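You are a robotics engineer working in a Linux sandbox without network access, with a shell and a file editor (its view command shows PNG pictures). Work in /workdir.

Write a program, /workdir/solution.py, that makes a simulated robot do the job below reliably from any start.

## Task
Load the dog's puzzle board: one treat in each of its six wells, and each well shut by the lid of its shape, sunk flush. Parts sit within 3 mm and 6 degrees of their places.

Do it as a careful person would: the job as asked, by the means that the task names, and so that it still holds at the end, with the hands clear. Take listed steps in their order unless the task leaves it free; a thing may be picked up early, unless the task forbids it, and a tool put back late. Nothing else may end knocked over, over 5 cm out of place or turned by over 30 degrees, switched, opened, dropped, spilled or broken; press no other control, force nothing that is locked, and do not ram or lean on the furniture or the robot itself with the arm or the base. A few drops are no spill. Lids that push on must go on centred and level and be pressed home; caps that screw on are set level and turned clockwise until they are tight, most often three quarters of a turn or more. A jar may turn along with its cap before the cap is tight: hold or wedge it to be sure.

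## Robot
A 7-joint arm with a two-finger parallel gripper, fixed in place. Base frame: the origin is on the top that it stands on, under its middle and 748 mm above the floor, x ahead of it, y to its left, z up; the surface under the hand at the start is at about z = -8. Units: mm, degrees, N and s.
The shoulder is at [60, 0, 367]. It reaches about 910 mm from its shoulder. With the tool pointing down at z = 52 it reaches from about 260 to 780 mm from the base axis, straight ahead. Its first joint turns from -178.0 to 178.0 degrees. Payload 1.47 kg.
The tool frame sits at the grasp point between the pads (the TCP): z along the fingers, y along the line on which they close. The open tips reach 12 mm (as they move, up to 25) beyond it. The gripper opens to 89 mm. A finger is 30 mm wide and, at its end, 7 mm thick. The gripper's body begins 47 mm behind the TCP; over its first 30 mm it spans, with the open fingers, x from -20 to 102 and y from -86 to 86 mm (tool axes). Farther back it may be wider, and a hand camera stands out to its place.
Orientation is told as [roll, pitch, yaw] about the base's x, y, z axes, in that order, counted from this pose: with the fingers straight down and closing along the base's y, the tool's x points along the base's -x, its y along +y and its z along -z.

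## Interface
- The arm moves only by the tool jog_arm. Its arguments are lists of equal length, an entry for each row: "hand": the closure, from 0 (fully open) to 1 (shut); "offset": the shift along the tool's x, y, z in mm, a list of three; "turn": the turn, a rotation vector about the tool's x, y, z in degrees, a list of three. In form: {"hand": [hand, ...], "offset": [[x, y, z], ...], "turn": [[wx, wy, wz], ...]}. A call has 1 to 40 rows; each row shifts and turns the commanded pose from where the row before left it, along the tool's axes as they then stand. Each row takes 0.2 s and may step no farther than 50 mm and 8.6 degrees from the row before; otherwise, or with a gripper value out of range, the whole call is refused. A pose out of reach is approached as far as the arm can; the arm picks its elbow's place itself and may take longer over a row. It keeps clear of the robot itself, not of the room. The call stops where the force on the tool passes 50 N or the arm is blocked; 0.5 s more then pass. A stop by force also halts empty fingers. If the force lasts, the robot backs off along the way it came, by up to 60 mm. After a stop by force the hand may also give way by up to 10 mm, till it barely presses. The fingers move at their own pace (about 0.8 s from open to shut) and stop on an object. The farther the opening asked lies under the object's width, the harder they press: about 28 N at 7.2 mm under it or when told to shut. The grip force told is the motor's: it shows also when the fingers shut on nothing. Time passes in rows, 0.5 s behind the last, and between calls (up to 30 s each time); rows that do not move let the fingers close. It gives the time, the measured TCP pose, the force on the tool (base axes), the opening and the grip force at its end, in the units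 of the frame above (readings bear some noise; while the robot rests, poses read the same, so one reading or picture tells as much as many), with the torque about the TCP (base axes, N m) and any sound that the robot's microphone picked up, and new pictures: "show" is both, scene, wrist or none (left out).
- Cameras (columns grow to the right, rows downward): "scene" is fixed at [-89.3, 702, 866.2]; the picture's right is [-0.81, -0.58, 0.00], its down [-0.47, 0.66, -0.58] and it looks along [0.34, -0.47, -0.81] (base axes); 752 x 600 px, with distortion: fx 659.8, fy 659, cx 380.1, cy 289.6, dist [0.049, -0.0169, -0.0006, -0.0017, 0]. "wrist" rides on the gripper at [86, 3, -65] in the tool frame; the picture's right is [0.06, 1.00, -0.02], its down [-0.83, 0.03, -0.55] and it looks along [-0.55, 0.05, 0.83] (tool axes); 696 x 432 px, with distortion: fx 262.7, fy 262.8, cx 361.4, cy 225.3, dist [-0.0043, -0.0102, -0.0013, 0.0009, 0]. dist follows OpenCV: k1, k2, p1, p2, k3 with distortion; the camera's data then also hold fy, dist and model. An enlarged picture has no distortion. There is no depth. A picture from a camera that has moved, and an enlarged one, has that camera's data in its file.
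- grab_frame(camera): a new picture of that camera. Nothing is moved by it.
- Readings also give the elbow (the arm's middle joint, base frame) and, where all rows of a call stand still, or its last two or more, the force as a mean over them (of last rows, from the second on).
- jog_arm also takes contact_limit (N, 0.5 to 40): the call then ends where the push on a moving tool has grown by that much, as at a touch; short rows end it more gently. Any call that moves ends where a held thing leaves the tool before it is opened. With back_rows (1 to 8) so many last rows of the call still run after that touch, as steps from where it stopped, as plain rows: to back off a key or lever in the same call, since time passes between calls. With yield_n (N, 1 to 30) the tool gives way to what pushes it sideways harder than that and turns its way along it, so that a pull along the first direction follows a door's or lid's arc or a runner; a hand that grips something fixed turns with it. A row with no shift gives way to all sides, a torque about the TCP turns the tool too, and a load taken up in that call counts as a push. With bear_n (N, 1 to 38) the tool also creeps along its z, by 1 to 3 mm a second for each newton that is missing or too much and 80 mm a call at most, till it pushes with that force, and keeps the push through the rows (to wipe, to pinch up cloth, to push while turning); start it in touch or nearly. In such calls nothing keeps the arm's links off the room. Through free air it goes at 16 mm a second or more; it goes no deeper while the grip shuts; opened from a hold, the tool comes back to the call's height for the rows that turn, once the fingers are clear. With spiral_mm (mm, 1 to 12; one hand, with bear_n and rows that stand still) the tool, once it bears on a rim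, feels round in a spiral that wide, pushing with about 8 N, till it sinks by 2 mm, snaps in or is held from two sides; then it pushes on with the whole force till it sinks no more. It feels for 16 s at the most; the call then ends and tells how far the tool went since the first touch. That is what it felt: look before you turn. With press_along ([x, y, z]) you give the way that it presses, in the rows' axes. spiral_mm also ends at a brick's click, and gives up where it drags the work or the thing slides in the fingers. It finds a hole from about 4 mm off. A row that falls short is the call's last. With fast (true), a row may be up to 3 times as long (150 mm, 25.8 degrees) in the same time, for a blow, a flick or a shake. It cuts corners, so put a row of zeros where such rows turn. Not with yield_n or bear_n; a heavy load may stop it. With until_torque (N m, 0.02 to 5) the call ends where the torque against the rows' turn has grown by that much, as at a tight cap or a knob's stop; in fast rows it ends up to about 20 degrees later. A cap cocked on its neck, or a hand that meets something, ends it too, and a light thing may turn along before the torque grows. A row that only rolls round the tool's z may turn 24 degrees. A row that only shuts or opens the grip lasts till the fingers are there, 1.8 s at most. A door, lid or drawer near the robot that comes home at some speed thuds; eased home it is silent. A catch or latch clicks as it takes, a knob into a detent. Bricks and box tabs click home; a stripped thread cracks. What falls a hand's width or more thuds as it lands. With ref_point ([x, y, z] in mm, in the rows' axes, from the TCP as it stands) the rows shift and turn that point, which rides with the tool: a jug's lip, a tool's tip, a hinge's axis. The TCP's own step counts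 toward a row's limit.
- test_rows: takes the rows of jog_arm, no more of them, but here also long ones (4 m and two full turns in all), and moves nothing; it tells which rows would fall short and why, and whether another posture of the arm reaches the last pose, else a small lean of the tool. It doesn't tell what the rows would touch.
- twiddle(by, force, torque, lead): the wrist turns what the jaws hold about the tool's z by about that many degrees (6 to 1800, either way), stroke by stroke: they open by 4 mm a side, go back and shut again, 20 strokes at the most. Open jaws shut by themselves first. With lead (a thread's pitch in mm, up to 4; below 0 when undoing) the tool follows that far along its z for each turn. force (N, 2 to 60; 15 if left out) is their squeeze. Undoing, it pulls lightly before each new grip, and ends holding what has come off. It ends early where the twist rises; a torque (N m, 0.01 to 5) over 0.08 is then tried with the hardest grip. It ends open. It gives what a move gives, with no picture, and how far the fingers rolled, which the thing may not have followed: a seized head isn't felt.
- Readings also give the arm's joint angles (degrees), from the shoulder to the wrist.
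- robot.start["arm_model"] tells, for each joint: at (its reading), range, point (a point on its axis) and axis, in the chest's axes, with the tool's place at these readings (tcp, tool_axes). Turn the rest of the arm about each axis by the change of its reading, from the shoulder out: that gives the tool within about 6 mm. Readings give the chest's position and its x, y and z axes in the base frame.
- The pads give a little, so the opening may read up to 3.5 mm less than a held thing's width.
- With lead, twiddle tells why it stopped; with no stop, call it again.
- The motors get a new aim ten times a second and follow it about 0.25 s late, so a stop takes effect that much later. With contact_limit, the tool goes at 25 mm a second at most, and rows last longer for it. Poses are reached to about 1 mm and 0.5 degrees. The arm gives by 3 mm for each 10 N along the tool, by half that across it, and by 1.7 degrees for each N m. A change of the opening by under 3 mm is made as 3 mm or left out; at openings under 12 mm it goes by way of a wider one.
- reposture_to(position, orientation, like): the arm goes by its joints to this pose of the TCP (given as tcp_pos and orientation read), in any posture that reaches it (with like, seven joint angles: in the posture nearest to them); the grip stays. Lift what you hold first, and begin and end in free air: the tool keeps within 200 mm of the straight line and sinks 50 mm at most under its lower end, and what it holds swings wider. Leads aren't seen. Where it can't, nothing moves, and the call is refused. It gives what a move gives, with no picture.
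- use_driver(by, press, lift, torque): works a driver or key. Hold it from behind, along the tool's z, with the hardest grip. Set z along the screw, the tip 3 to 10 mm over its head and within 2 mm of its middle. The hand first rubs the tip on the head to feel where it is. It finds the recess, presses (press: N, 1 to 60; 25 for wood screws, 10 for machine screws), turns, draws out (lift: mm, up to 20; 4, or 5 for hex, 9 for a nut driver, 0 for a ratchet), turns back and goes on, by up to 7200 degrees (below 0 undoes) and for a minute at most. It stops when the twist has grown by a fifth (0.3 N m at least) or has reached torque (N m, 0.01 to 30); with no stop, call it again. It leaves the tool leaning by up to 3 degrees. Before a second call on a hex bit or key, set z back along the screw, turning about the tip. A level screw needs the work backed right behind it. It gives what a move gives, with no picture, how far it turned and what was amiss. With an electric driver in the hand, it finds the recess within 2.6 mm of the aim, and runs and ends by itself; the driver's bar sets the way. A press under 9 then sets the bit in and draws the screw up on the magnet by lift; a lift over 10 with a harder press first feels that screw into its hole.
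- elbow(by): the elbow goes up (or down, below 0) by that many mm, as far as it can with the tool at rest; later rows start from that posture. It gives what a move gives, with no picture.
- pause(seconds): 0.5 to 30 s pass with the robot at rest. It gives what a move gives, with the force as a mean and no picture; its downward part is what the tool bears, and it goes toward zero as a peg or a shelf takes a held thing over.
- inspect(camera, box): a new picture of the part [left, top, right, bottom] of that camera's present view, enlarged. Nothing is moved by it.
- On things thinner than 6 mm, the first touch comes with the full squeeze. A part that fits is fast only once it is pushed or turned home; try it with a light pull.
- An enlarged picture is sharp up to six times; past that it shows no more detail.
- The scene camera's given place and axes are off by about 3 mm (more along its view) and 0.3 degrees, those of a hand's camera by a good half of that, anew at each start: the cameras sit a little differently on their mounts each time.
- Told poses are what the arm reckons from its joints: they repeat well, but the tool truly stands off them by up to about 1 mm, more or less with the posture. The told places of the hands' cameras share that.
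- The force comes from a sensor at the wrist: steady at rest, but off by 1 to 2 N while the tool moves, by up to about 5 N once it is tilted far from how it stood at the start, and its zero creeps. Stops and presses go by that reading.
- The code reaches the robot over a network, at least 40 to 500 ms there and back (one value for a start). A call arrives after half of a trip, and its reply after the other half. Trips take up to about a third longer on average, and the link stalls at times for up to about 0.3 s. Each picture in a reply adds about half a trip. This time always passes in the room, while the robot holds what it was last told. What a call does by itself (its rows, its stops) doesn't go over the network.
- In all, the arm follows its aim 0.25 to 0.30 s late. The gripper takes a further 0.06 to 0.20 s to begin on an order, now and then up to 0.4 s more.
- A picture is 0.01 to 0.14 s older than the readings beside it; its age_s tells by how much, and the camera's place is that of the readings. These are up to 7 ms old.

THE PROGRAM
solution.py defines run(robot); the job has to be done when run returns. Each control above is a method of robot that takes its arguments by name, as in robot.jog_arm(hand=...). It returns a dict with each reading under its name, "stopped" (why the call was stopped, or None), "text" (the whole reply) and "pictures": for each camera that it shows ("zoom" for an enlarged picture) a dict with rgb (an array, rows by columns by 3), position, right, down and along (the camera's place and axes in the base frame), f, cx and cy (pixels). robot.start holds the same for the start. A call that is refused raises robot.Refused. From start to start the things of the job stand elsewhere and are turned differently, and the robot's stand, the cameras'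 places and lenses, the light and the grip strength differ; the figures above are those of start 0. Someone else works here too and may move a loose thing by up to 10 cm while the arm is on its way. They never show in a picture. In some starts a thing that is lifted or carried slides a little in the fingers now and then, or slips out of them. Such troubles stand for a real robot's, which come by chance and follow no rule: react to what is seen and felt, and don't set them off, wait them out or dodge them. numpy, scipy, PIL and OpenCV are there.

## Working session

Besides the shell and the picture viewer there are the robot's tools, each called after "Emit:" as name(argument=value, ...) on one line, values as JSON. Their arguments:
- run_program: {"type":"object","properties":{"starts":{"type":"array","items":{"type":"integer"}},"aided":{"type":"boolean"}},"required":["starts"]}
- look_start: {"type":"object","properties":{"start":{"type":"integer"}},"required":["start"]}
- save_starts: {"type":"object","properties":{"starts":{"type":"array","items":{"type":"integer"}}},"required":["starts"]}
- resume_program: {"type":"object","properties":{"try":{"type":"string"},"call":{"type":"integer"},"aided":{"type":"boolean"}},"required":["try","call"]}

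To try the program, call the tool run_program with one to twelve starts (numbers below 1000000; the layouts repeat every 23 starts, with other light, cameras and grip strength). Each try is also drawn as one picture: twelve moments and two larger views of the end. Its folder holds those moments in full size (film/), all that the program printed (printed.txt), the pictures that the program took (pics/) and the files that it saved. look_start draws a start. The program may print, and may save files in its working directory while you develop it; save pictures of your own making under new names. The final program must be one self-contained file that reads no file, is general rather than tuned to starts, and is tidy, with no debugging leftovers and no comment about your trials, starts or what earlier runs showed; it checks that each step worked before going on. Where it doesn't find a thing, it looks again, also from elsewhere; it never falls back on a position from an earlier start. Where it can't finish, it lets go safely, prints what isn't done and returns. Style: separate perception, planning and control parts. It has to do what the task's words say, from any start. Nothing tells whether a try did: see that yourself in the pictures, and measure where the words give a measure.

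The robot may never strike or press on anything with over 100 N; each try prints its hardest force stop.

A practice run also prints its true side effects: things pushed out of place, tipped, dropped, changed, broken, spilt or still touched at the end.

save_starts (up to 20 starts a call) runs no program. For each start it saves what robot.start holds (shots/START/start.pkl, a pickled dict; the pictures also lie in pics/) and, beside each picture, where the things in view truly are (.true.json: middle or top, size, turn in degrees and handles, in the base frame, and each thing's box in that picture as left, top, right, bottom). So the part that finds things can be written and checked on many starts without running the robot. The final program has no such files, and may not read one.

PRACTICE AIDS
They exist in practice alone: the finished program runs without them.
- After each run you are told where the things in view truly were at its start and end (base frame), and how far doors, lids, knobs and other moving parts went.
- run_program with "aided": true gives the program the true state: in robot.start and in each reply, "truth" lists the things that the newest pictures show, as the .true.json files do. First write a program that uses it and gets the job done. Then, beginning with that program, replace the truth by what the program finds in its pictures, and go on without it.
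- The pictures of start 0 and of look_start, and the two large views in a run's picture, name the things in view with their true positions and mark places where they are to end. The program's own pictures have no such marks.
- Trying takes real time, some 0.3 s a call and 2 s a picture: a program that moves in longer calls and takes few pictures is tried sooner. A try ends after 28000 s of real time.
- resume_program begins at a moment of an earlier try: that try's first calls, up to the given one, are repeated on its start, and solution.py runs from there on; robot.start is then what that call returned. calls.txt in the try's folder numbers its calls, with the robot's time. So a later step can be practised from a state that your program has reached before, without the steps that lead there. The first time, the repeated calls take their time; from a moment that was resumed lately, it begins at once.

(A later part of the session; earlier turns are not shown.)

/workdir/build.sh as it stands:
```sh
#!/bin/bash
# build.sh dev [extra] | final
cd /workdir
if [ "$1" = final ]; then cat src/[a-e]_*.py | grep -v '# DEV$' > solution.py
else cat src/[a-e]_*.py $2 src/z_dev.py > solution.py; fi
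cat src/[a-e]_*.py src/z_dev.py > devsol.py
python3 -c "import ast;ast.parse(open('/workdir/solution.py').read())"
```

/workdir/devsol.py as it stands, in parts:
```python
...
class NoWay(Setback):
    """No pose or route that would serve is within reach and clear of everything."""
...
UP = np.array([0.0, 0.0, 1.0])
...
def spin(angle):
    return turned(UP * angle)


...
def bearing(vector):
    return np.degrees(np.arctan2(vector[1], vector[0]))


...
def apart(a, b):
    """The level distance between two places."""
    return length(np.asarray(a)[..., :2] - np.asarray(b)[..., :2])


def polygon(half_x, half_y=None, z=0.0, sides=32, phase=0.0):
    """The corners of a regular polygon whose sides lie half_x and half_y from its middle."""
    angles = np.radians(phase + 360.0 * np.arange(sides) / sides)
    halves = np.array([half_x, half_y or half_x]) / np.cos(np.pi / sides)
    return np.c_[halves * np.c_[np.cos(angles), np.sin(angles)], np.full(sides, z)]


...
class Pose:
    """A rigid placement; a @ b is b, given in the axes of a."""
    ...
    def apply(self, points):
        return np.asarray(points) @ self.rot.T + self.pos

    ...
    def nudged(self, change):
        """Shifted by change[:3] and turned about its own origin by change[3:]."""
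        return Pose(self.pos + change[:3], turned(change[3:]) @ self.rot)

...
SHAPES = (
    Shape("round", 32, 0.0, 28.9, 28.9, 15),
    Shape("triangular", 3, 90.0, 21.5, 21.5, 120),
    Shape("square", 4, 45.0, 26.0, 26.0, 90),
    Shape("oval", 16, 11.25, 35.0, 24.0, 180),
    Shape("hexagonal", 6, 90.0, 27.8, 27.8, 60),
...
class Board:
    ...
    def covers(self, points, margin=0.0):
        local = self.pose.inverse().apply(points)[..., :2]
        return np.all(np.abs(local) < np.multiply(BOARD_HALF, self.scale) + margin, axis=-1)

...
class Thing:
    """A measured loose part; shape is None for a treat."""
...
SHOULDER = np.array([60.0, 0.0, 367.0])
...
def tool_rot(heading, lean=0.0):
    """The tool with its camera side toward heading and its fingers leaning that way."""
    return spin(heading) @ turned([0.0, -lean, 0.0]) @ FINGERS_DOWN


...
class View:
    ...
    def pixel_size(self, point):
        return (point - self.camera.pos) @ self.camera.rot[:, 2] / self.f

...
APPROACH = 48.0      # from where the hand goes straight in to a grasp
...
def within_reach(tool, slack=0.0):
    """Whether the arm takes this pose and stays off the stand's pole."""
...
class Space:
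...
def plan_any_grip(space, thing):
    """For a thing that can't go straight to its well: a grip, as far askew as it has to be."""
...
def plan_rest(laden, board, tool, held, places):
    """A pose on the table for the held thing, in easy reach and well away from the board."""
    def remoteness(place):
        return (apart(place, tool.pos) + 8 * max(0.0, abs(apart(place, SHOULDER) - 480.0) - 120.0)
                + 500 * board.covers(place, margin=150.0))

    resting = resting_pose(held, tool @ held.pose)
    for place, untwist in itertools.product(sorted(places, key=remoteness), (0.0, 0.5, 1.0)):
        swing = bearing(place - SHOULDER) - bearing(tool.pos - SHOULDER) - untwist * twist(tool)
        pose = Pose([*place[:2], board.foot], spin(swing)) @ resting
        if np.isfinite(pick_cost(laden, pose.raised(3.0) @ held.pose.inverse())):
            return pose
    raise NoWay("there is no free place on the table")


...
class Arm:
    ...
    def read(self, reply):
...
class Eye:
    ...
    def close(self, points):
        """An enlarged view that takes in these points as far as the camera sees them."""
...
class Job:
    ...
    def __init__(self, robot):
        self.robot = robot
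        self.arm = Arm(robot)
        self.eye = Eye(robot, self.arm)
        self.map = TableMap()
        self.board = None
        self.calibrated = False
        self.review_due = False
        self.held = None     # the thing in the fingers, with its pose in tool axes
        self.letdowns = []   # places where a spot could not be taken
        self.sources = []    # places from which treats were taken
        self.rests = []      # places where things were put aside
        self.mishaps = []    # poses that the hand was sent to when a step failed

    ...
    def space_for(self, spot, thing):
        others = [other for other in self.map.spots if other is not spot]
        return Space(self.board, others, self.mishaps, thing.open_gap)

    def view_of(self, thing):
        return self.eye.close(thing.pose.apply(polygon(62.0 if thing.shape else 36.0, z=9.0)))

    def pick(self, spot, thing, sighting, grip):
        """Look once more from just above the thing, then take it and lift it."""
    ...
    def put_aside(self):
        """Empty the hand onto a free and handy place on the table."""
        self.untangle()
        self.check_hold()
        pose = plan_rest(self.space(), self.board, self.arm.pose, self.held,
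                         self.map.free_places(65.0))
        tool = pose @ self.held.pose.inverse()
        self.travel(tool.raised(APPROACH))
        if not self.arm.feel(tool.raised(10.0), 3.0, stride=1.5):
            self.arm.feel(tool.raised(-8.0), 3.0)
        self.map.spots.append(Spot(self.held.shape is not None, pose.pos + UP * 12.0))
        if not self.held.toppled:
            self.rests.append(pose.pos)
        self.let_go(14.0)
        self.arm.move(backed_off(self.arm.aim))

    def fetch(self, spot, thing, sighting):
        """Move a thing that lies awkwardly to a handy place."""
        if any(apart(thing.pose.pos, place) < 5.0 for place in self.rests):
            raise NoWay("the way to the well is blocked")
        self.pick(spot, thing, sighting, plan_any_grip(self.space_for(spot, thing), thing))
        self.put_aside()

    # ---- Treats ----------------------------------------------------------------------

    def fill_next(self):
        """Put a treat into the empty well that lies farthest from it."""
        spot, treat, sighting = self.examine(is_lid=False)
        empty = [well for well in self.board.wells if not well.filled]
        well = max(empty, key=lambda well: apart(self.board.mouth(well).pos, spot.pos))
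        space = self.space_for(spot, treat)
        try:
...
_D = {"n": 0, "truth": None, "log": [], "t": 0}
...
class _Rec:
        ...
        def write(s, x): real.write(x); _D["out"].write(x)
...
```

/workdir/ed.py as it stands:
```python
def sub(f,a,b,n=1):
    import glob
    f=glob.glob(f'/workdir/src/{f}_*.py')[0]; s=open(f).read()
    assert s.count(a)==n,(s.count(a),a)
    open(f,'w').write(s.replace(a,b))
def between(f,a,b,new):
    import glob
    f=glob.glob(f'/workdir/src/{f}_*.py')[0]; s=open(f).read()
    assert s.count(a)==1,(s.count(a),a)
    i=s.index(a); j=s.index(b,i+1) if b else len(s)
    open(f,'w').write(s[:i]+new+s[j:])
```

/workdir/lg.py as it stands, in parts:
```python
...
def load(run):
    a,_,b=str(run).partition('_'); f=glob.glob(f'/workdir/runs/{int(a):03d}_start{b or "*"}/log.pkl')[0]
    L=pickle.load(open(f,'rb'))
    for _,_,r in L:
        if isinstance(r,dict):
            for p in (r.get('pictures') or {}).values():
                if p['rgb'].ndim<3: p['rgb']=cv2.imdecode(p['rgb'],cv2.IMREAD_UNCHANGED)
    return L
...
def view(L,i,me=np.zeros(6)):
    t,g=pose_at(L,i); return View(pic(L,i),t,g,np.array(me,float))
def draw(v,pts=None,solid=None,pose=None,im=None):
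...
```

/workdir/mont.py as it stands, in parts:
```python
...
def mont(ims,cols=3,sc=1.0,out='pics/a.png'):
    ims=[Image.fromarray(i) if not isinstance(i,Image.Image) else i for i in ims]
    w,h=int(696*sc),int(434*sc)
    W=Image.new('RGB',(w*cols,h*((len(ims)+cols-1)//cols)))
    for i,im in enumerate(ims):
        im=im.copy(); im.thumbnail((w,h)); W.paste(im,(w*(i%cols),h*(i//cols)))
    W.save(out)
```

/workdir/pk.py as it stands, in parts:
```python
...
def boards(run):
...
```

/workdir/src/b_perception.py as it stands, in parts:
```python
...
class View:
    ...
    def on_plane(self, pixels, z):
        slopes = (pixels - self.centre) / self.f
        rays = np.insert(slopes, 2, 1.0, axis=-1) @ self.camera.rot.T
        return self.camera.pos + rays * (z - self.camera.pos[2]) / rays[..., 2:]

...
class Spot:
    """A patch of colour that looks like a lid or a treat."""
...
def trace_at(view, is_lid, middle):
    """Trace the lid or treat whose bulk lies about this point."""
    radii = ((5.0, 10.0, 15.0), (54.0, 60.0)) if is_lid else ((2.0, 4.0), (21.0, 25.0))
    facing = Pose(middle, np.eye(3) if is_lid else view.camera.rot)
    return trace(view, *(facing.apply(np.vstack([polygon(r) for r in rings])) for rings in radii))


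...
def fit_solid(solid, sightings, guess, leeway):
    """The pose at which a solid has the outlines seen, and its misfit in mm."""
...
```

```bash
cd /workdir && cat lg.py v8.py mkresume.py drop_extra.py brief.py; ls runs* -d; ls; python3 brief.py 26 54 | head -30 | cut -c1-220
```

```text
import pickle,cv2,glob,numpy as np
from devsol import *
import devsol
from mont import mont
def load(run):
    a,_,b=str(run).partition('_'); f=glob.glob(f'/workdir/runs/{int(a):03d}_start{b or "*"}/log.pkl')[0]
    L=pickle.load(open(f,'rb'))
    for _,_,r in L:
        if isinstance(r,dict):
            for p in (r.get('pictures') or {}).values():
                if p['rgb'].ndim<3: p['rgb']=cv2.imdecode(p['rgb'],cv2.IMREAD_UNCHANGED)
    return L
def pose_at(L,i):
    while not (isinstance(L[i][2],dict) and 'tcp_pos' in L[i][2]): i-=1
    r=L[i][2]
    return Pose(r['tcp_pos'],Rotation.from_euler('xyz',r['orientation'],degrees=True).as_matrix()@Arm.READING_ZERO), r['opening']
def pic(L,i):
    p=L[i][2]['pictures']; return p.get('zoom') or p['wrist']
def view(L,i,me=np.zeros(6)):
    t,g=pose_at(L,i); return View(pic(L,i),t,g,np.array(me,float))
def draw(v,pts=None,solid=None,pose=None,im=None):
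    im=np.uint8(v.rgb).copy() if im is None else im
    if solid is not None:
        for part in solid:
            h=cv2.convexHull(np.int32(v.project(pose.apply(part))*16)); cv2.polylines(im,[h],True,(0,255,255),1,cv2.LINE_AA,4)
    if pts is not None:
        for p in pts: cv2.circle(im,tuple(np.int32(p*16)),20,(255,255,255),-1,cv2.LINE_AA,4)
    return im
from pk import *
import traceback
L=load('24_57'); B,me=boards('22_57')[-1][3:]
v=view(L,32,me)
try: recognise(v,Spot(True,np.array([530.,246,12])),B,SHAPES)
except Setback: print(traceback.format_exc()[-700:])
"""mkresume.py RUN CALL -> resume_extra.py, which starts the job from the state of that moment."""
from pk import *
run,call=sys.argv[1],int(sys.argv[2])
bs=[b for b in boards(run) if b[0]<=call]; B,me=bs[-1][3:]
k=[b for b in bs if b[1]=='calibrate'][-1][3].scale
shut=[any(b[1]=='closed' and w.shape.name in b[2] for b in bs) for w in B.wells]
open('resume_extra.py','w').write(f'''

_init = Job.__init__
def _resume_init(self, robot):
    robot.start["pictures"] = dict(robot.grab_frame(camera="wrist")["pictures"]); robot.start["pictures"]["wrist"] = dict(robot.start["pictures"]["wrist"]); _init(self, robot)
    self.board = Board(Pose({B.pose.pos.tolist()}, spin({B.pose.heading})), {k}, [Well(SHAPES[j], Pose(WELL_PLACES[i], spin(h)), s, s) for i, (j, h, s) in enumerate({[(SHAPES.index(w.shape),round(w.place.heading),s) for w,s in zip(B.wells,shut)]})])
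    self.eye.mount_error = np.array({me.tolist()}); self.calibrated = self.review_due = self.map.on_board = True
Job.__init__ = _resume_init
''')


_rng = np.random.default_rng(5)
_travel = Job.travel
_dropped = {"last": None, "n": 0}
P_LID, P_TREAT, MOST = 0.6, 0.5, 7
def _drop_travel(self, goal, gap=None):
    global _rng
    if _dropped["last"] is None:
        _rng = np.random.default_rng(int(self.robot.start["pictures"]["wrist"]["rgb"].sum()))
        _dropped["last"] = 0
    if self.held is not None and self.board.covers(goal.pos, 60) and apart(goal.pos, self.arm.pose.pos) > 100:
        lid = self.held.shape is not None
        if _rng.random() < (P_LID if lid else P_TREAT) and _dropped["n"] < (MOST if lid else 3):
            route = plan_route(self.space(), self.arm.aim, goal)
            rows = [self.arm.aim]
            for g in route:
                a = rows[-1]; sh, tu = g.pos - a.pos, turn_of(g.rot @ a.rot.T); n = int(max(length(sh) / 45, length(tu) / 8.4)) + 1
                rows += [a.nudged(np.r_[sh, tu] * (i + 1) / n) for i in range(n)]
            route = rows[1:]
            near = [i for i, p in enumerate(route) if self.board.covers(p.pos, 40)] or [len(route) - 1]
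            cut = max(1, int(_rng.choice(near)) - 1)
            steps = [a.inverse() @ b for a, b in itertools.pairwise([self.arm.aim] + route[:cut + 3])][:40]
            hand = [1 - (self.arm.gap if i < cut else self.held.width + 8) / FULL_GAP for i in range(len(steps))]
            r = self.robot.jog_arm(hand=[float(h) for h in hand], offset=[s.pos.tolist() for s in steps], turn=[turn_of(s.rot).tolist() for s in steps], show="both")
            self.arm.aim = None; self.arm.read(r); _dropped["n"] += 1
            nm = self.held.shape.name if lid else "dog treat"
            c = [t for t in r["truth"] if t["name"].startswith(nm)]
            t = min(c, key=lambda t: apart(t["centre"], route[cut].pos), default=None)
            note("DROPPED " + nm, local=None if t is None else self.board.pose.inverse().apply(t["centre"]).round(), tilt=t and t["tilt"])
            self.arm.set_gap(self.arm.gap)
            self.check_hold()
    _travel(self, goal, gap)
Job.travel = _drop_travel
"""Summarise notes: only what is unusual."""
import sys,re,glob,numpy as np
def vec(s,k):
    m=re.search(re.escape(k)+r'\[([^\]]*)\]',s); return np.array(m.group(1).split(),float) if m else None
def num(s,k):
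    m=re.search(re.escape(k)+r'(-?[\d.]+)',s); return float(m.group(1)) if m else None
for f in [] if __name__!="__main__" else sorted(glob.glob(f'runs/{int(sys.argv[1]):03d}_start{sys.argv[2] if len(sys.argv)>2 else "*"}/notes.txt')):
    print('==',f); el=0
    for s in open(f):
        s=s.rstrip(); tag=s.split('] ',1)[-1].split(' ')[0] if s.startswith('[') else ''
        a=num(s,'agreement='); e=vec(s,'ERR '); show=True
        if tag in('map','survey','line','early','calibrate'): show=False
        elif tag=='elbow': show=False; el+=1
        elif tag=='spot_board': show=num(s,'score=')<1.5
        elif tag=='find_board': show=a<.85
        elif tag=='recognise': show=a<.8 or (e is not None and abs(e[:2]).max()>2.5) or 0<num(s,'next=')<num(s,'misfit=')+.5
        elif tag=='pin': show=a<.7 or (e is not None and abs(e).max()>2.5) or num(s,'tilt=')>3
        elif tag=='held': show=a<.8 or (e is not None and abs(e).max()>2.5) or abs(vec(s,'change=')).max()>2.5
        elif tag=='sight_well': show=a<.8 or abs(vec(s,'change=')).max()>2
        elif tag=='drop': show=abs(vec(s,'err=')).max()>2.5
        elif tag=='pocket': show=.25<num(s,'contrast=')<.45 and 'covered' not in s
        elif tag=='lowered': show=num(s,'force=')>8 or vec(s,'err=')[2]>1.2
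        elif tag=='closed': show=a<.83
        elif tag=='flush': show=abs(num(s,'proud='))>1
        elif tag=='sits': show=a<.7 or abs(vec(s,'off=')).max()>1.5 or abs(vec(s,'turn=')).max()>3
        if show and not s.startswith(('cpu','Done')): print(re.sub(r' +',' ',s)[:230])

runs
bench.py
bench2.py
bench3.py
brief.py
build.sh
col.py
col2.py
col3.py
devsol.py
drop_extra.py
dump.py
e1.py
e2.py
e3.py
e4.py
e5.py
e6.py
e7.py
e8.py
ed.py
fitb.py
fitl.py
geo.py
h1.py
h2.py
h3.py
h4.py
hall.sh
held.pkl
held_set.py
jt.py
lg.py
mkresume.py
mont.py
ov.py
pics
pk.py
pk2.py
pk3.py
pk4.py
pk5.py
plate.py
pockets.pkl
pockets2.pkl
rec.pkl
replay.py
resume_extra.py
runs
shots
show.py
solution.py
src
src_bak14
src_bak16
start0
t1.py
t2.py
t3.py
t4.py
t5.py
t6.py
t7.py
t8.py
v1.py
v2.py
v3.py
v4.py
v5.py
v6.py
v7.py
v8.py
xlib.py
== runs/026_start54/notes.txt
[50 t=118] DROPPED dog treat local=[-85. -91. 9.] tilt=0
[51 t=121] hold excess=-10.81
Setback: the fingers are empty.
[82 t=182] DROPPED dog treat local=[-241. -29. -26.] tilt=90
[83 t=184] hold excess=-10.81
Setback: the fingers are empty.
[90 t=195] recognise dog treat [321.33 170.31 -1.56] h=58.8 tilt=0.0 ERR [ 0.33 -0.69 -4.78] 38.8 truetilt 90 agreement=0.77 misfit=0.52 next=0
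[92 t=200] pin dog treat [321.45 170.23 4.38] h=58.0 tilt=0.0 ERR [ 0.45 -0.78 1.16] 38.0 truetilt 90 agreement=0.51
[95 t=207] hold excess=-2.61
[96 t=208] hold excess=-2.61
[97 t=212] DROPPED dog treat local=[-102. 15. 10.] tilt=90
[98 t=214] hold excess=-10.41
Setback: the fingers are empty.
[106 t=224] recognise dog treat [204.17 257.66 38.54] h=-0.4 tilt=0.0 ERR [ 0.17 0.66 -0.67] -9.4 truetilt 90 agreement=0.69 misfit=0.52 next=0
[106 t=224] recognise dog treat [205.34 257.38 32.25] h=-1.1 tilt=1.8 ERR [ 1.07 0.41 -6.97] -10.1 truetilt 90 agreement=0.72 misfit=0.46 next=0
[108 t=230] pin dog treat [205.53 257.97 40.33] h=-2.7 tilt=1.5 ERR [1.38 0.79 1.11] -11.7 truetilt 90 agreement=0.59
[111 t=238] hold excess=-2.61
[112 t=240] hold excess=-2.61
[113 t=242] hold excess=-2.61
[113 t=242] hold excess=-2.61
[114 t=242] held dog treat [214.46 345.93 82.81] h=29.9 tilt=0.5 ERR [-2.47 2.9 4.6 ] -31.1 truetilt 90 agreement=0.97 change=[ 2.39 -0.01 -3.36 -0.13 -0.29 0.45]
[116 t=245] hold excess=-2.61
[160 t=337] wound up joints=[171.5, -16.2, -163.2, 147.2, -16.6, 18.0, 34.9]
[163 t=347] unwound joints=[14.1, 15.3, -2.8, 147.9, 1.9, 16.8, 21.5]
[186 t=390] pin square [ 41.95 545.77 -2.17] h=2.5 tilt=0.0 ERR [ 60.96 -52.22 -0.28] -0.5 truetilt 0 agreement=0.00
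Setback: the thing no longer lies as it was seen.
[200 t=424] DROPPED oval local=[143. 19. 18.] tilt=0
[201 t=426] hold excess=-9.70
Setback: the fingers are empty.
```

```bash
cd /workdir && grep -n "hexag" runs/026_start54/notes.txt | head -8 | cut -c1-200; grep -n -B6 -A3 "EXC" runs/026_start48/notes.txt | head -40 | cut -c1-200; cat pk.py | head -30
```

```text
34:[55 t=126] pocket well=hexagonal contrast=0.14
58:[87 t=189] pocket well=hexagonal contrast=0.14
76:[103 t=220] pocket well=hexagonal contrast=0.13
90:[115 t=242] pocket well=hexagonal contrast=0.14
94:[120 t=253] pocket well=hexagonal contrast=0.84
132:[180 t=376] pocket well=hexagonal contrast=0.76
146:[190 t=396] pocket well=hexagonal contrast=0.71
161:[205 t=431] pocket well=hexagonal contrast=0.69
276-[369 t=676] pocket well=pentagonal contrast=0.90
277-[371 t=679] map L[(694,66)] T[(463,-221),(452,-203)]
278-[373 t=683] map L[(461,-211),(700,70)] T[]
279-[375 t=686] map L[(460,-214),(446,-15),(700,70)] T[]
280-Setback: OpenCV(4.12.0) /io/opencv/modules/imgproc/src/imgwarp.cpp:1703: error: (-215:Assertion failed) !_map1.empty() in function 'remap'
281-.
282:[376 t=686] EXC tb=Traceback (most recent call last):
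283-  File "solution.py", line 1899, in work
284-    step()
285-    ~~~~^^
--
375-[455 t=857] map L[(697,59),(463,-212)] T[]
376-[457 t=859] map L[(-363,654),(-390,574),(-303,697),(697,59),(463,-212)] T[(-274,761),(-293,782)]
377-[459 t=863] map L[(-362,563),(-348,633),(-363,654),(-303,697),(697,59),(463,-212)] T[(-274,761)]
378-[461 t=865] map L[(-366,564),(-346,632),(-303,697),(697,59),(463,-212)] T[]
379-Setback: OpenCV(4.12.0) /io/opencv/modules/imgproc/src/imgwarp.cpp:1703: error: (-215:Assertion failed) !_map1.empty() in function 'remap'
380-.
381:[462 t=865] EXC tb=Traceback (most recent call last):
382-  File "solution.py", line 1899, in work
383-    step()
384-    ~~~~^^
--
438-[485 t=926] pocket well=hexagonal contrast=0.33 covered=True
439-[485 t=926] pocket well=square contrast=0.33 covered=True
440-[485 t=926] pocket well=pentagonal contrast=0.89
441-[488 t=937] map L[(-395,576),(-346,633),(-272,759),(-281,686),(463,-212)] T[]
442-Setback: OpenCV(4.12.0) /io/opencv/modules/imgproc/src/imgwarp.cpp:1703: error: (-215:Assertion failed) !_map1.empty() in function 'remap'
443-.
444:[489 t=937] EXC tb=Traceback (most recent call last):
445-  File "solution.py", line 1899, in work
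446-    step()
447-    ~~~~^^
"""Collect rectified pocket patches from the logs."""
from lg import *
import re,pickle,sys
from brief import vec,num
def boards(run):
    a,_,b=run.partition('_'); wells=None; me=np.zeros(6); out=[]
    for s in open(f'runs/{int(a):03d}_start{b}/notes.txt'):
        m=re.match(r'\[(\d+) t=\d+\] (\w+)',s)
        if not m: continue
        i,tag=int(m.group(1)),m.group(2)
        if tag in('find_board','calibrate'):
            if "wells=[" in s:
                ws=eval(s.split('wells=')[1]); wells=[Well(next(x for x in SHAPES if x.name.startswith(n)),Pose(WELL_PLACES[j],spin(h))) for j,(n,h) in enumerate(ws)]
            B=Board(Pose(vec(s,tag+' '),spin(num(s,' h='))),num(s,' k='),wells)
            if tag=='calibrate': me=vec(s,'mount=')
        if wells: out.append((i,tag,s,B,me))
    return out
if __name__=='__main__':
    D={}
    for run in sys.argv[2:]:
        L=load(run); rec=[]; tc=[]; first=None
        for i,tag,s,B,me in boards(run):
            if tag=='recognise' and 'dog treat' in s:
                v=view(L,i,me); p=vec(s,'treat ')+UP*12
                tc.append(np.median(sample(v.rgb,v.project(p+polygon(3.))),axis=0))
            if tag=='find_board' and first is None:
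                first=i; v=view(L,i,me)
                for w in B.wells: rec.append((i,w.shape.name,'top0',sample(v.rgb,v.project(B.seat(w).apply(level_grid(np.zeros(3),90,.5)*B.scale)))))
            if tag=='pocket':
                w=next(w for w in B.wells if w.shape.name in s); v=view(L,i,me)
```

```bash
cd /workdir && ls runs/026_start54 runs/026_start54/film | head -30
```

```text
runs/026_start54:
calls.txt
film
film.png
log.pkl
notes.txt
pics
printed.txt
solution.py

runs/026_start54/film:
00_0s.png
01_50s.png
02_105s.png
03_155s.png
04_238s.png
05_367s.png
06_542s.png
07_655s.png
08_809s.png
09_947s.png
10_1168s.png
11_1380s.png
```

```bash
cd /workdir && grep -n "hexagonal" runs/026_start54/notes.txt | grep -v pocket | head -6 | cut -c1-200; cat > v9.py <<'E'
from pk import *
import traceback, devsol
L=load('26_48'); B,me=[b for b in boards('26_48') if b[0]<=376][-1][3:]
v=view(L,376,me)
devsol._D['truth']=L[376][2]['truth']
print([ (t['name'],t['centre'],t['tilt'],t['yaw']) for t in L[376][2]['truth'] if 'lid' in t['name']])
spot=Spot(True,np.array([460.,-214,B.foot+12]))
outline, colour = trace_at(v, True, spot.pos)
ground=B.foot
middle = v.on_plane(outline, ground + 9.0).mean(axis=0)
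flat = Pose([*middle[:2], ground])
leaning = [flat.nudged(np.r_[UP * 22.0, tilt * spin(angle)[:, 0]]) for tilt in (50, 120) for angle in range(0, 360, 60)]
guesses = [Thing(shape, B.scale, rest @ Pose(rot=spin(heading)), colour) for shape in SHAPES[3:4] for rest in leaning for heading in range(0, shape.period, 30)]
fits = [fit_solid(g.solid, [(v, outline)], g.pose, (50, 50, 30, 40, 40, 200)) for g in guesses]
sc=[m + abs(p.pos[2] - g.pose.pos[2]) / 150 for (p, m), g in zip(fits, guesses)]
ims=[]
for i in np.argsort(sc)[:4]:
    print(sc[i],fits[i][1],fits[i][0].pos,fits[i][0].tilt); ims.append(draw(v,outline,guesses[i].solid,fits[i][0]))
mont(ims,2,1)
E
python3 v9.py
```

```text
178:[230 t=483] recognise hexagonal [-139.83  284.43   -2.21] h=3.7 tilt=0.0 ERR [ 0.18  0.43 -0.32] -0.3 truetilt 0 agreement=1.00 misfit=0.05 next=1.17
179:[232 t=488] pin hexagonal [-140.43  284.1    -2.03] h=3.8 tilt=1.8 ERR [ 0.    0.44 -0.14] -0.2 truetilt 0 agreement=1.00
282:[406 t=910] recognise hexagonal [-215.84  474.92   -1.86] h=-0.3 tilt=0.0 ERR [0.16 0.91 0.03] -0.3 truetilt 0 agreement=1.00 misfit=0.04 next=0
295:[414 t=926] recognise hexagonal [-216.48  474.99   -2.11] h=59.6 tilt=0.0 ERR [-0.48  0.98 -0.22] -0.4 truetilt 0 agreement=1.00 misfit=0.04 next=0
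324:[454 t=1013] recognise hexagonal [-215.81  474.64   -1.95] h=-0.2 tilt=0.0 ERR [ 0.19  0.64 -0.06] -0.2 truetilt 0 agreement=1.00 misfit=0.04 next=0
354:[495 t=1100] recognise hexagonal [-216.38  474.76   -2.2 ] h=59.7 tilt=0.0 ERR [-0.38  0.75 -0.31] -0.3 truetilt 0 agreement=1.00 misfit=0.05 next=0
[('round lid', [380.0, -79.0, 43.0], 0, -26.0), ('triangular lid', [443.0, -17.0, 43.0], 0, 168.0), ('square lid', [512.0, 65.0, 43.0], 0, -133.0), ('oval lid', [456.0, -209.0, 12.0], 119, -144.0), ('hexagonal lid', [374.0, 59.0, 43.0], 0, 167.0), ('pentagonal lid', [685.0, 67.0, 10.0], 122, 35.0)]
0.11531070383501901 0.08861520681198187 [ 465.04 -221.56   21.59] 119.68418825570508
0.11531125106382192 0.08861711287072453 [ 465.04 -221.56   21.59] 119.6842670172976
0.11532610845857089 0.08863521206792153 [ 465.05 -221.56   21.59] 119.68460194159175
0.1153310680166983 0.0886506319379839 [ 465.05 -221.56   21.59] 119.68536272819055
```

View /workdir/pics/a.png

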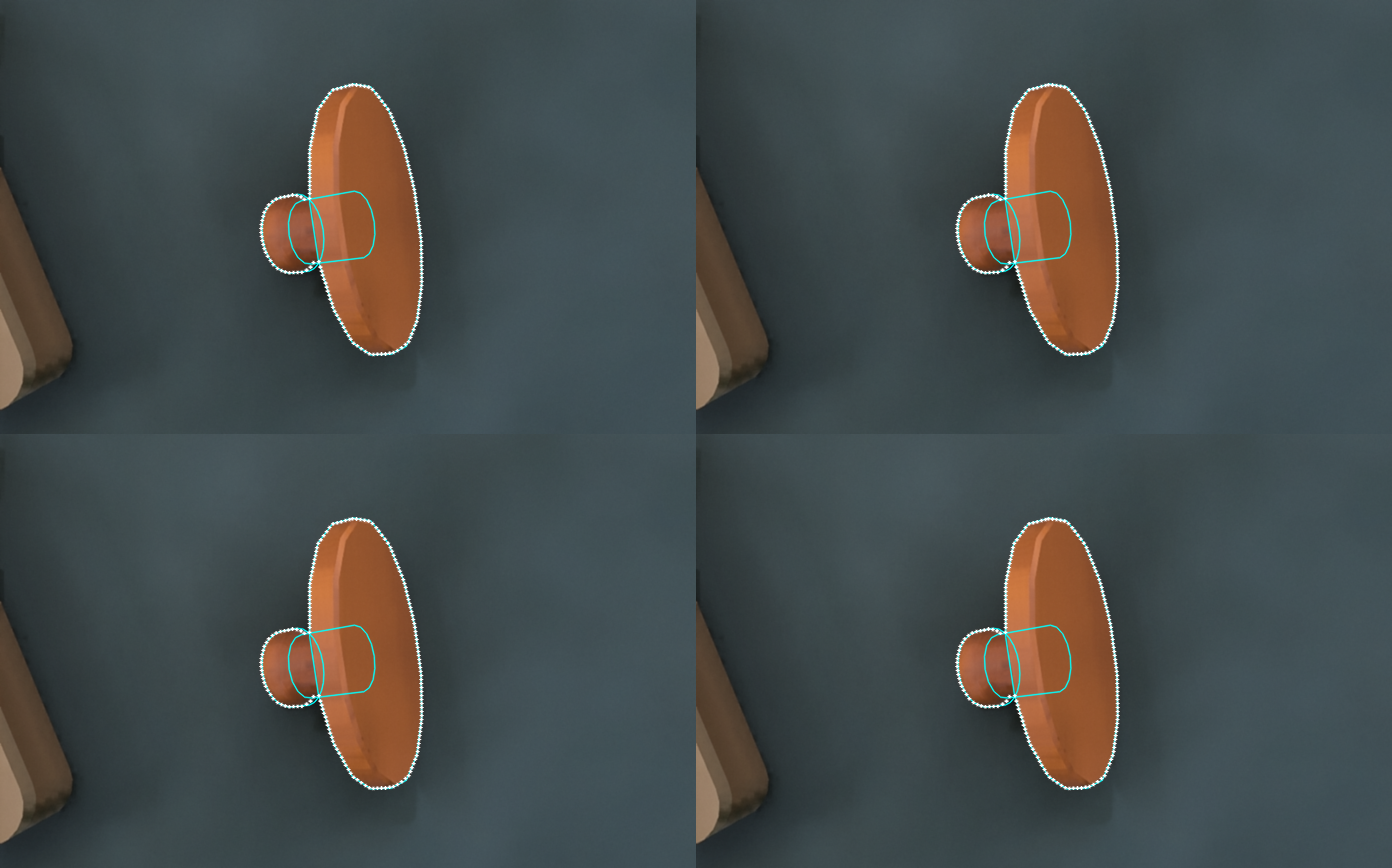

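```bash
cd /workdir && cat >> v9.py <<'E'
for shs in ([SHAPES[3],SHAPES[5]],):
  for rests,lee in (([flat],(50, 50, 1, 0.3, 0.3, 200)),([flat]+leaning,(50, 50, 30, 40, 40, 200))):
    guesses = [Thing(shape, B.scale, rest @ Pose(rot=spin(heading)), colour) for shape in shs for rest in rests for heading in range(0, shape.period, 30)]
    fits = [fit_solid(g.solid, [(v, outline)], g.pose, lee) for g in guesses]
    sc=[m + abs(p.pos[2] - g.pose.pos[2]) / 150 for (p, m), g in zip(fits, guesses)]
    for i in np.argsort(sc)[:3]: print(guesses[i].shape.name,sc[i],fits[i][1],fits[i][0].pos,fits[i][0].tilt, v.camera.pos)
E
python3 v9.py | tail -6
```

```text
oval 1.4769830990078279 5.991533370467311e-06 [ 467.48 -212.64  217.13] 0.0 [ 459.66 -211.41  218.3 ]
oval 2.321821535946541 2.3216064795206584 [ 457.7  -213.46   -4.38] 0.0005682849763894104 [ 459.66 -211.41  218.3 ]
oval 2.3218238567228635 2.321649197067368 [ 457.68 -213.48   -4.39] 0.0005824889081614173 [ 459.66 -211.41  218.3 ]
oval 0.11531070383501901 0.08861520681198187 [ 465.04 -221.56   21.59] 119.68418825570508 [ 459.66 -211.41  218.3 ]
oval 0.11531125106382192 0.08861711287072453 [ 465.04 -221.56   21.59] 119.6842670172976 [ 459.66 -211.41  218.3 ]
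oval 0.11532610845857089 0.08863521206792153 [ 465.05 -221.56   21.59] 119.68460194159175 [ 459.66 -211.41  218.3 ]
```

```bash
cd /workdir && cp -r src src_bak26 && python3 - <<'E'
from ed import *
sub('b',"""        return (point - self.camera.pos) @ self.camera.rot[:, 2] / self.f""",
"""        return max(100.0, (point - self.camera.pos) @ self.camera.rot[:, 2]) / self.f""")
sub('e',"""        return self.eye.close(thing.pose.apply(polygon(62.0 if thing.shape else 36.0, z=9.0)))
""","""        ring = polygon(62.0 if thing.shape else 36.0, z=9.0)
        return self.eye.close(np.vstack([thing.pose.apply(ring), thing.pose.pos + ring]))
""")
between('e',"    def fetch(self, spot, thing, sighting):","    # ---- Treats",'''    def fetch(self, spot, thing, sighting):
        """Move a thing that lies awkwardly to a handy place; if it came from one, others go first."""
        last_rest, self.last_rest = self.last_rest, None
        if last_rest is not None and apart(thing.pose.pos, last_rest) < 5.0:
            raise NoWay("the way to the well is blocked")
        self.pick(spot, thing, sighting, plan_any_grip(self.space_for(spot, thing), thing))
        self.put_aside()

''')
sub('e',"""        self.rests = []      # places where things were put aside
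""","""        self.last_rest = None  # where a thing was last laid flat
""")
sub('e',"""        if not self.held.toppled:
            self.rests.append(pose.pos)
""","""        self.last_rest = None if self.held.toppled else pose.pos
""")
between('c',"    def remoteness(place):","    resting = resting_pose",'''    def remoteness(place):
        upright = Pose(place + UP * APPROACH, tool_rot(bearing(place - SHOULDER)))
        return (apart(place, tool.pos) + 8 * max(0.0, abs(apart(place, SHOULDER) - 480.0) - 120.0)
                + 500 * board.covers(place, margin=150.0)
                + 2000 * (not within_reach(upright, slack=-20.0)))

''')
E
./build.sh dev; cat > t9.py <<'E'
from devsol import *
import time
for ang in (80,90,100,105,110,115,120):
    print(ang,[int(within_reach(Pose(SHOULDER*(1,1,0)+spin(ang)@(r,0,48),tool_rot(ang)),-20.)) for r in range(200,800,40)])
t=time.time()
for i in range(1000): within_reach(Pose([400,0,48],tool_rot(3.)),-20.)
print(time.time()-t)
E
python3 t9.py; sed -n 176,200p runs/026_start54/notes.txt | cut -c1-200 | grep -v pocket
```

```text
80 [0, 0, 1, 1, 1, 1, 1, 1, 1, 1, 1, 1, 1, 0, 0]
90 [0, 0, 1, 1, 1, 1, 1, 1, 1, 1, 1, 1, 1, 0, 0]
100 [0, 0, 0, 0, 0, 0, 0, 0, 0, 0, 0, 0, 0, 0, 0]
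105 [0, 0, 0, 0, 0, 0, 0, 0, 0, 0, 0, 0, 0, 0, 0]
110 [0, 0, 0, 0, 0, 0, 0, 0, 0, 0, 0, 0, 0, 0, 0]
115 [0, 0, 0, 0, 0, 0, 0, 0, 0, 0, 0, 0, 0, 0, 0]
120 [0, 0, 0, 0, 0, 0, 0, 0, 0, 0, 0, 0, 0, 0, 0]
0.10731935501098633
[227 t=477] closed well=oval agreement=1.00
[229 t=483] map L[(-139,284),(-17,594),(102,643),(273,711),(-117,578)] T[]
[230 t=483] recognise hexagonal [-139.83  284.43   -2.21] h=3.7 tilt=0.0 ERR [ 0.18  0.43 -0.32] -0.3 truetilt 0 agreement=1.00 misfit=0.05 next=1.17
[232 t=488] pin hexagonal [-140.43  284.1    -2.03] h=3.8 tilt=1.8 ERR [ 0.    0.44 -0.14] -0.2 truetilt 0 agreement=1.00
[243 t=521] map L[(-111,582),(-16,599),(103,649),(273,717),(-215,475)] T[]
[244 t=521] recognise pentagonal [103.7  649.43  -2.84] h=25.2 tilt=0.0 ERR [-0.45 -0.14 -0.95] 0.2 truetilt 0 agreement=1.00 misfit=0.04 next=1.52
[246 t=528] pin pentagonal [103.51 649.33  -2.54] h=25.1 tilt=0.2 ERR [-0.61 -0.2  -0.65] 0.1 truetilt 0 agreement=1.00
[251 t=542] DROPPED pentagonal local=[ 131. -170.  -22.] tilt=0
[252 t=544] hold excess=-9.70
Setback: the fingers are empty.
[255 t=549] spot_board [153.15 351.02  38.3 ] h=128.00 k=1.0650 score=1.83
[256 t=549] find_board [153.95 347.95  38.3 ] h=126.50 k=1.0634 agreement=0.99 wells=
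[256 t=549] map L[(-17,594),(-113,577),(210,554),(273,717),(-215,475)] T[]
[258 t=554] map L[(211,557),(273,714),(-17,594),(-113,577),(-215,475)] T[]
[259 t=554] recognise pentagonal [211.56 557.23  -3.26] h=71.8 tilt=0.0 ERR [-0.54 -0.41 -1.37] -0.2 truetilt 0 agreement=1.00 misfit=0.06 next=1.50
[261 t=561] pin pentagonal [211.93 557.23  -2.77] h=71.9 tilt=0.2 ERR [-0.21 -0.38 -0.86] -0.1 truetilt 0 agreement=0.97
[266 t=575] DROPPED pentagonal local=[-73. -43.  18.] tilt=0
[267 t=577] hold excess=-9.70
Setback: the fingers are empty.
```

View /workdir/runs/026_start54/film.png

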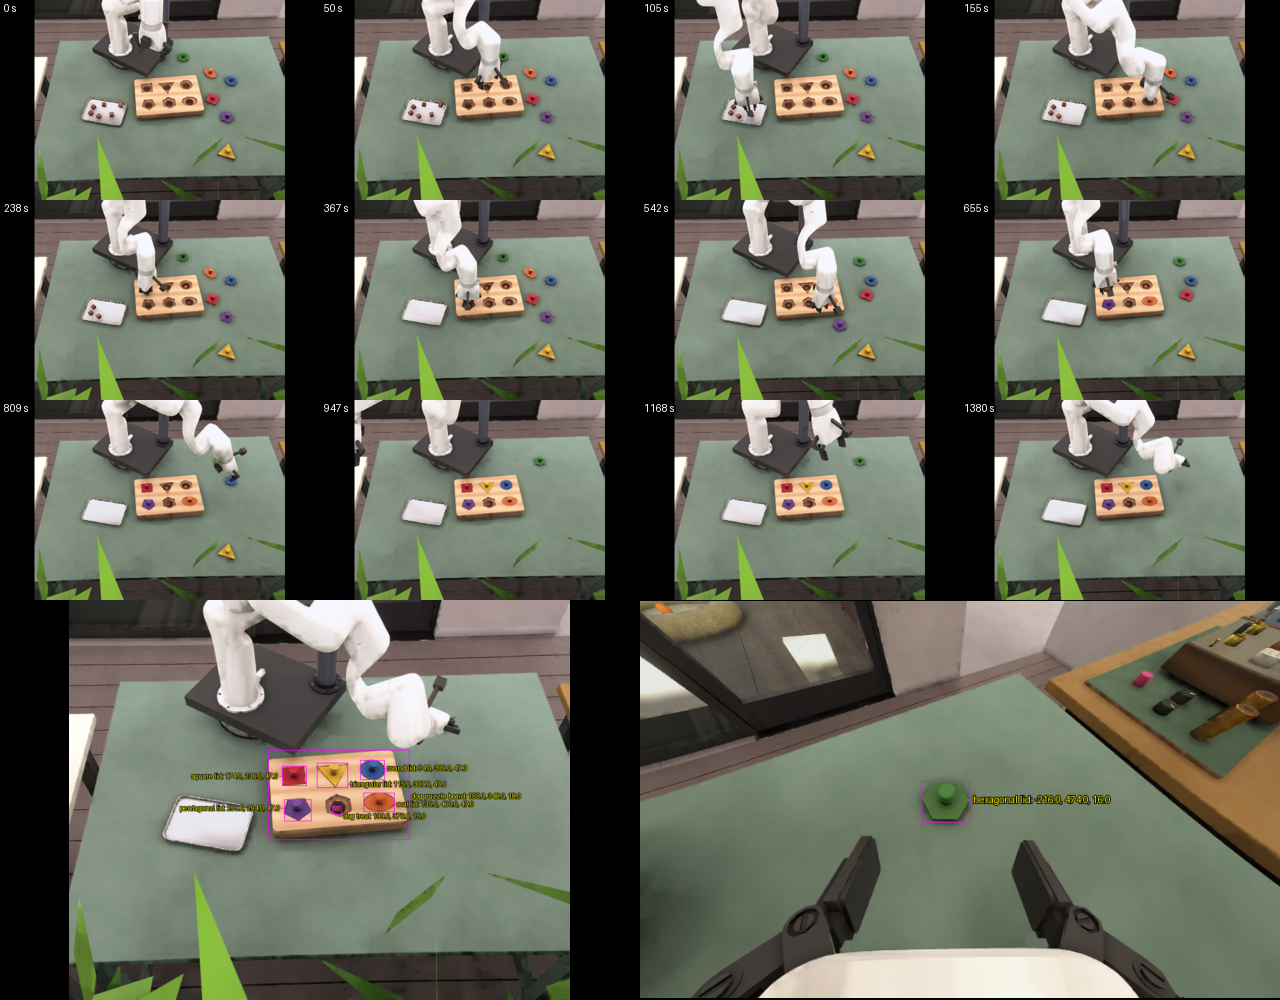

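```bash
cd /workdir && python3 - <<'E'
from ed import *
sub('c',"slack=-20.0","slack=-12.0")
s=open('mkresume.py').read().replace("spin(h)), s, s)","spin(h)), True, s)")
open('mkresume.py','w').write(s)
E
python3 mkresume.py 26_48 353 && ./build.sh dev resume_extra.py; sed -n 350,356p runs/026_start48/calls.txt | cut -c1-120; sed -n 234,238p runs/026_start53/calls.txt | cut -c1-120;  sed -n 241,245p runs/026_start50/calls.txt | cut -c1-120
```

```text
350 632.9 s grab_frame
351 636.5 s jog_arm
352 636.6 s grab_frame
353 637.0 s inspect
354 645.6 s jog_arm
355 646.5 s jog_arm
356 650.4 s jog_arm
234 394.8 s jog_arm
235 396.0 s elbow
236 396.1 s grab_frame
237 396.6 s inspect
238 408.1 s jog_arm
241 492.8 s inspect
242 497.2 s jog_arm
243 497.6 s grab_frame
244 498.3 s inspect
245 510.7 s jog_arm
```

Emit:
resume_program(try="026_start48", call=351, aided=true)

```text
start 48: the program ran to its end; ended at 838 s after 107 calls; force stops 0; side effects: none; picture: runs/027_start48/film.png
truly, at the start (base frame, mm): dog puzzle board middle [409.0, 26.0, 14.0], turned 47.0 degrees; dog treat middle [317.0, 358.0, 8.0], turned 163.0 degrees; round lid middle [801.0, -199.0, 12.0], turned 157.0 degrees; dog treat middle [227.0, 344.0, 8.0], turned 154.0 degrees; triangular lid middle [737.0, 195.0, 12.0], turned -169.0 degrees; dog treat middle [182.0, 314.0, 8.0], turned -108.0 degrees; square lid middle [703.0, -33.0, 12.0], turned -129.0 degrees; dog treat middle [337.0, 300.0, 8.0], turned 134.0 degrees; oval lid middle [514.0, -173.0, 12.0], turned 143.0 degrees; dog treat middle [235.0, 289.0, 8.0], turned -121.0 degrees; hexagonal lid middle [582.0, -123.0, 12.0], turned -155.0 degrees; dog treat middle [198.0, 274.0, 8.0], turned 96.0 degrees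; pentagonal lid middle [692.0, -147.0, 12.0], turned 125.0 degrees
truly, at the end (base frame, mm): dog puzzle board middle [409.0, 26.0, 14.0], turned 47.0 degrees; round lid middle [380.0, -79.0, 43.0], turned -26.0 degrees; triangular lid middle [443.0, -17.0, 43.0], turned 168.0 degrees; square lid middle [512.0, 65.0, 43.0], turned -133.0 degrees; oval lid middle [307.0, -13.0, 43.0], turned -132.0 degrees; hexagonal lid middle [374.0, 59.0, 43.0], turned 167.0 degrees; pentagonal lid middle [437.0, 132.0, 43.0], turned 47.0 degrees; treat tray middle [252.0, 309.0, 1.0], turned -170.0 degrees
Setback: the arm did not get where it was sent.
Setback: the arm did not get where it was sent.
Setback: the arm did not get where it was sent.
Setback: the arm did not get where it was sent.
Done: each of the six wells holds a treat and is shut by its lid.
cpu 18s
```

```bash
cd /workdir && python3 brief.py 27 | cut -c1-330; python3 mkresume.py 26_53 237 && ./build.sh dev resume_extra.py
```

```text
== runs/027_start48/notes.txt
[10 t=648] recognise oval [687.66 66.16 -9.52] h=-123.9 tilt=0.0 ERR [231.66 275.16 -4.45] 20.1 truetilt 119 agreement=0.32 misfit=1.62 next=1.94
[12 t=657] pin pentagonal [696.66 59.67 21.24] h=34.7 tilt=120.0 ERR [-0.24 -0.7 0.49] -0.3 truetilt 122 agreement=0.80
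[45 t=725] recognise oval [ 456.62 -212.42 -10.96] h=34.0 tilt=0.0 ERR [ 0.62 -3.42 -5.89] -2.0 truetilt 119 agreement=0.29 misfit=2.32 next=0
[47 t=735] pin oval [ 465.25 -220.52 21.61] h=-143.9 tilt=116.2 ERR [0.41 0.98 2.07] 0.1 truetilt 119 agreement=0.90
[53 t=747] REFUSED reposture_to why=it found no way there; nothing moved
[55 t=750] TEXT text=['out of reach, approached as far as the arm can: row 7 (row 7: joint 6 at its end (1 is at the shoulder); short by 7.0 mm and 1.0 degrees)']
Setback: the arm did not get where it was sent.
[58 t=753] REFUSED reposture_to why=it found no way there; nothing moved
[60 t=756] TEXT text=['out of reach, approached as far as the arm can: row 8 (row 8: joint 6 at its end (1 is at the shoulder); short by 32.0 mm and 6.0 degrees)']
Setback: the arm did not get where it was sent.
[63 t=760] REFUSED reposture_to why=it found no way there; nothing moved
[65 t=763] TEXT text=['out of reach, approached as far as the arm can: row 8 (row 8: joint 6 at its end (1 is at the shoulder); short by 23.0 mm and 4.0 degrees)']
Setback: the arm did not get where it was sent.
[68 t=766] REFUSED reposture_to why=it found no way there; nothing moved
[75 t=784] TEXT text=['out of reach, approached as far as the arm can: row 2 (row 2: joint 6 at its end (1 is at the shoulder); short by 24.0 mm and 0.0 degrees)']
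Setback: the arm did not get where it was sent.
[76 t=785] STOPPED why=stopped in row 2: the arm was blocked; the commanded pose is now the measured one
[77 t=786] STOPPED why=stopped in row 1: the arm was blocked (forearm on something outside); the commanded pose is now the measured one
[78 t=786] STOPPED why=the arm was blocked; the commanded pose is now the measured one
```

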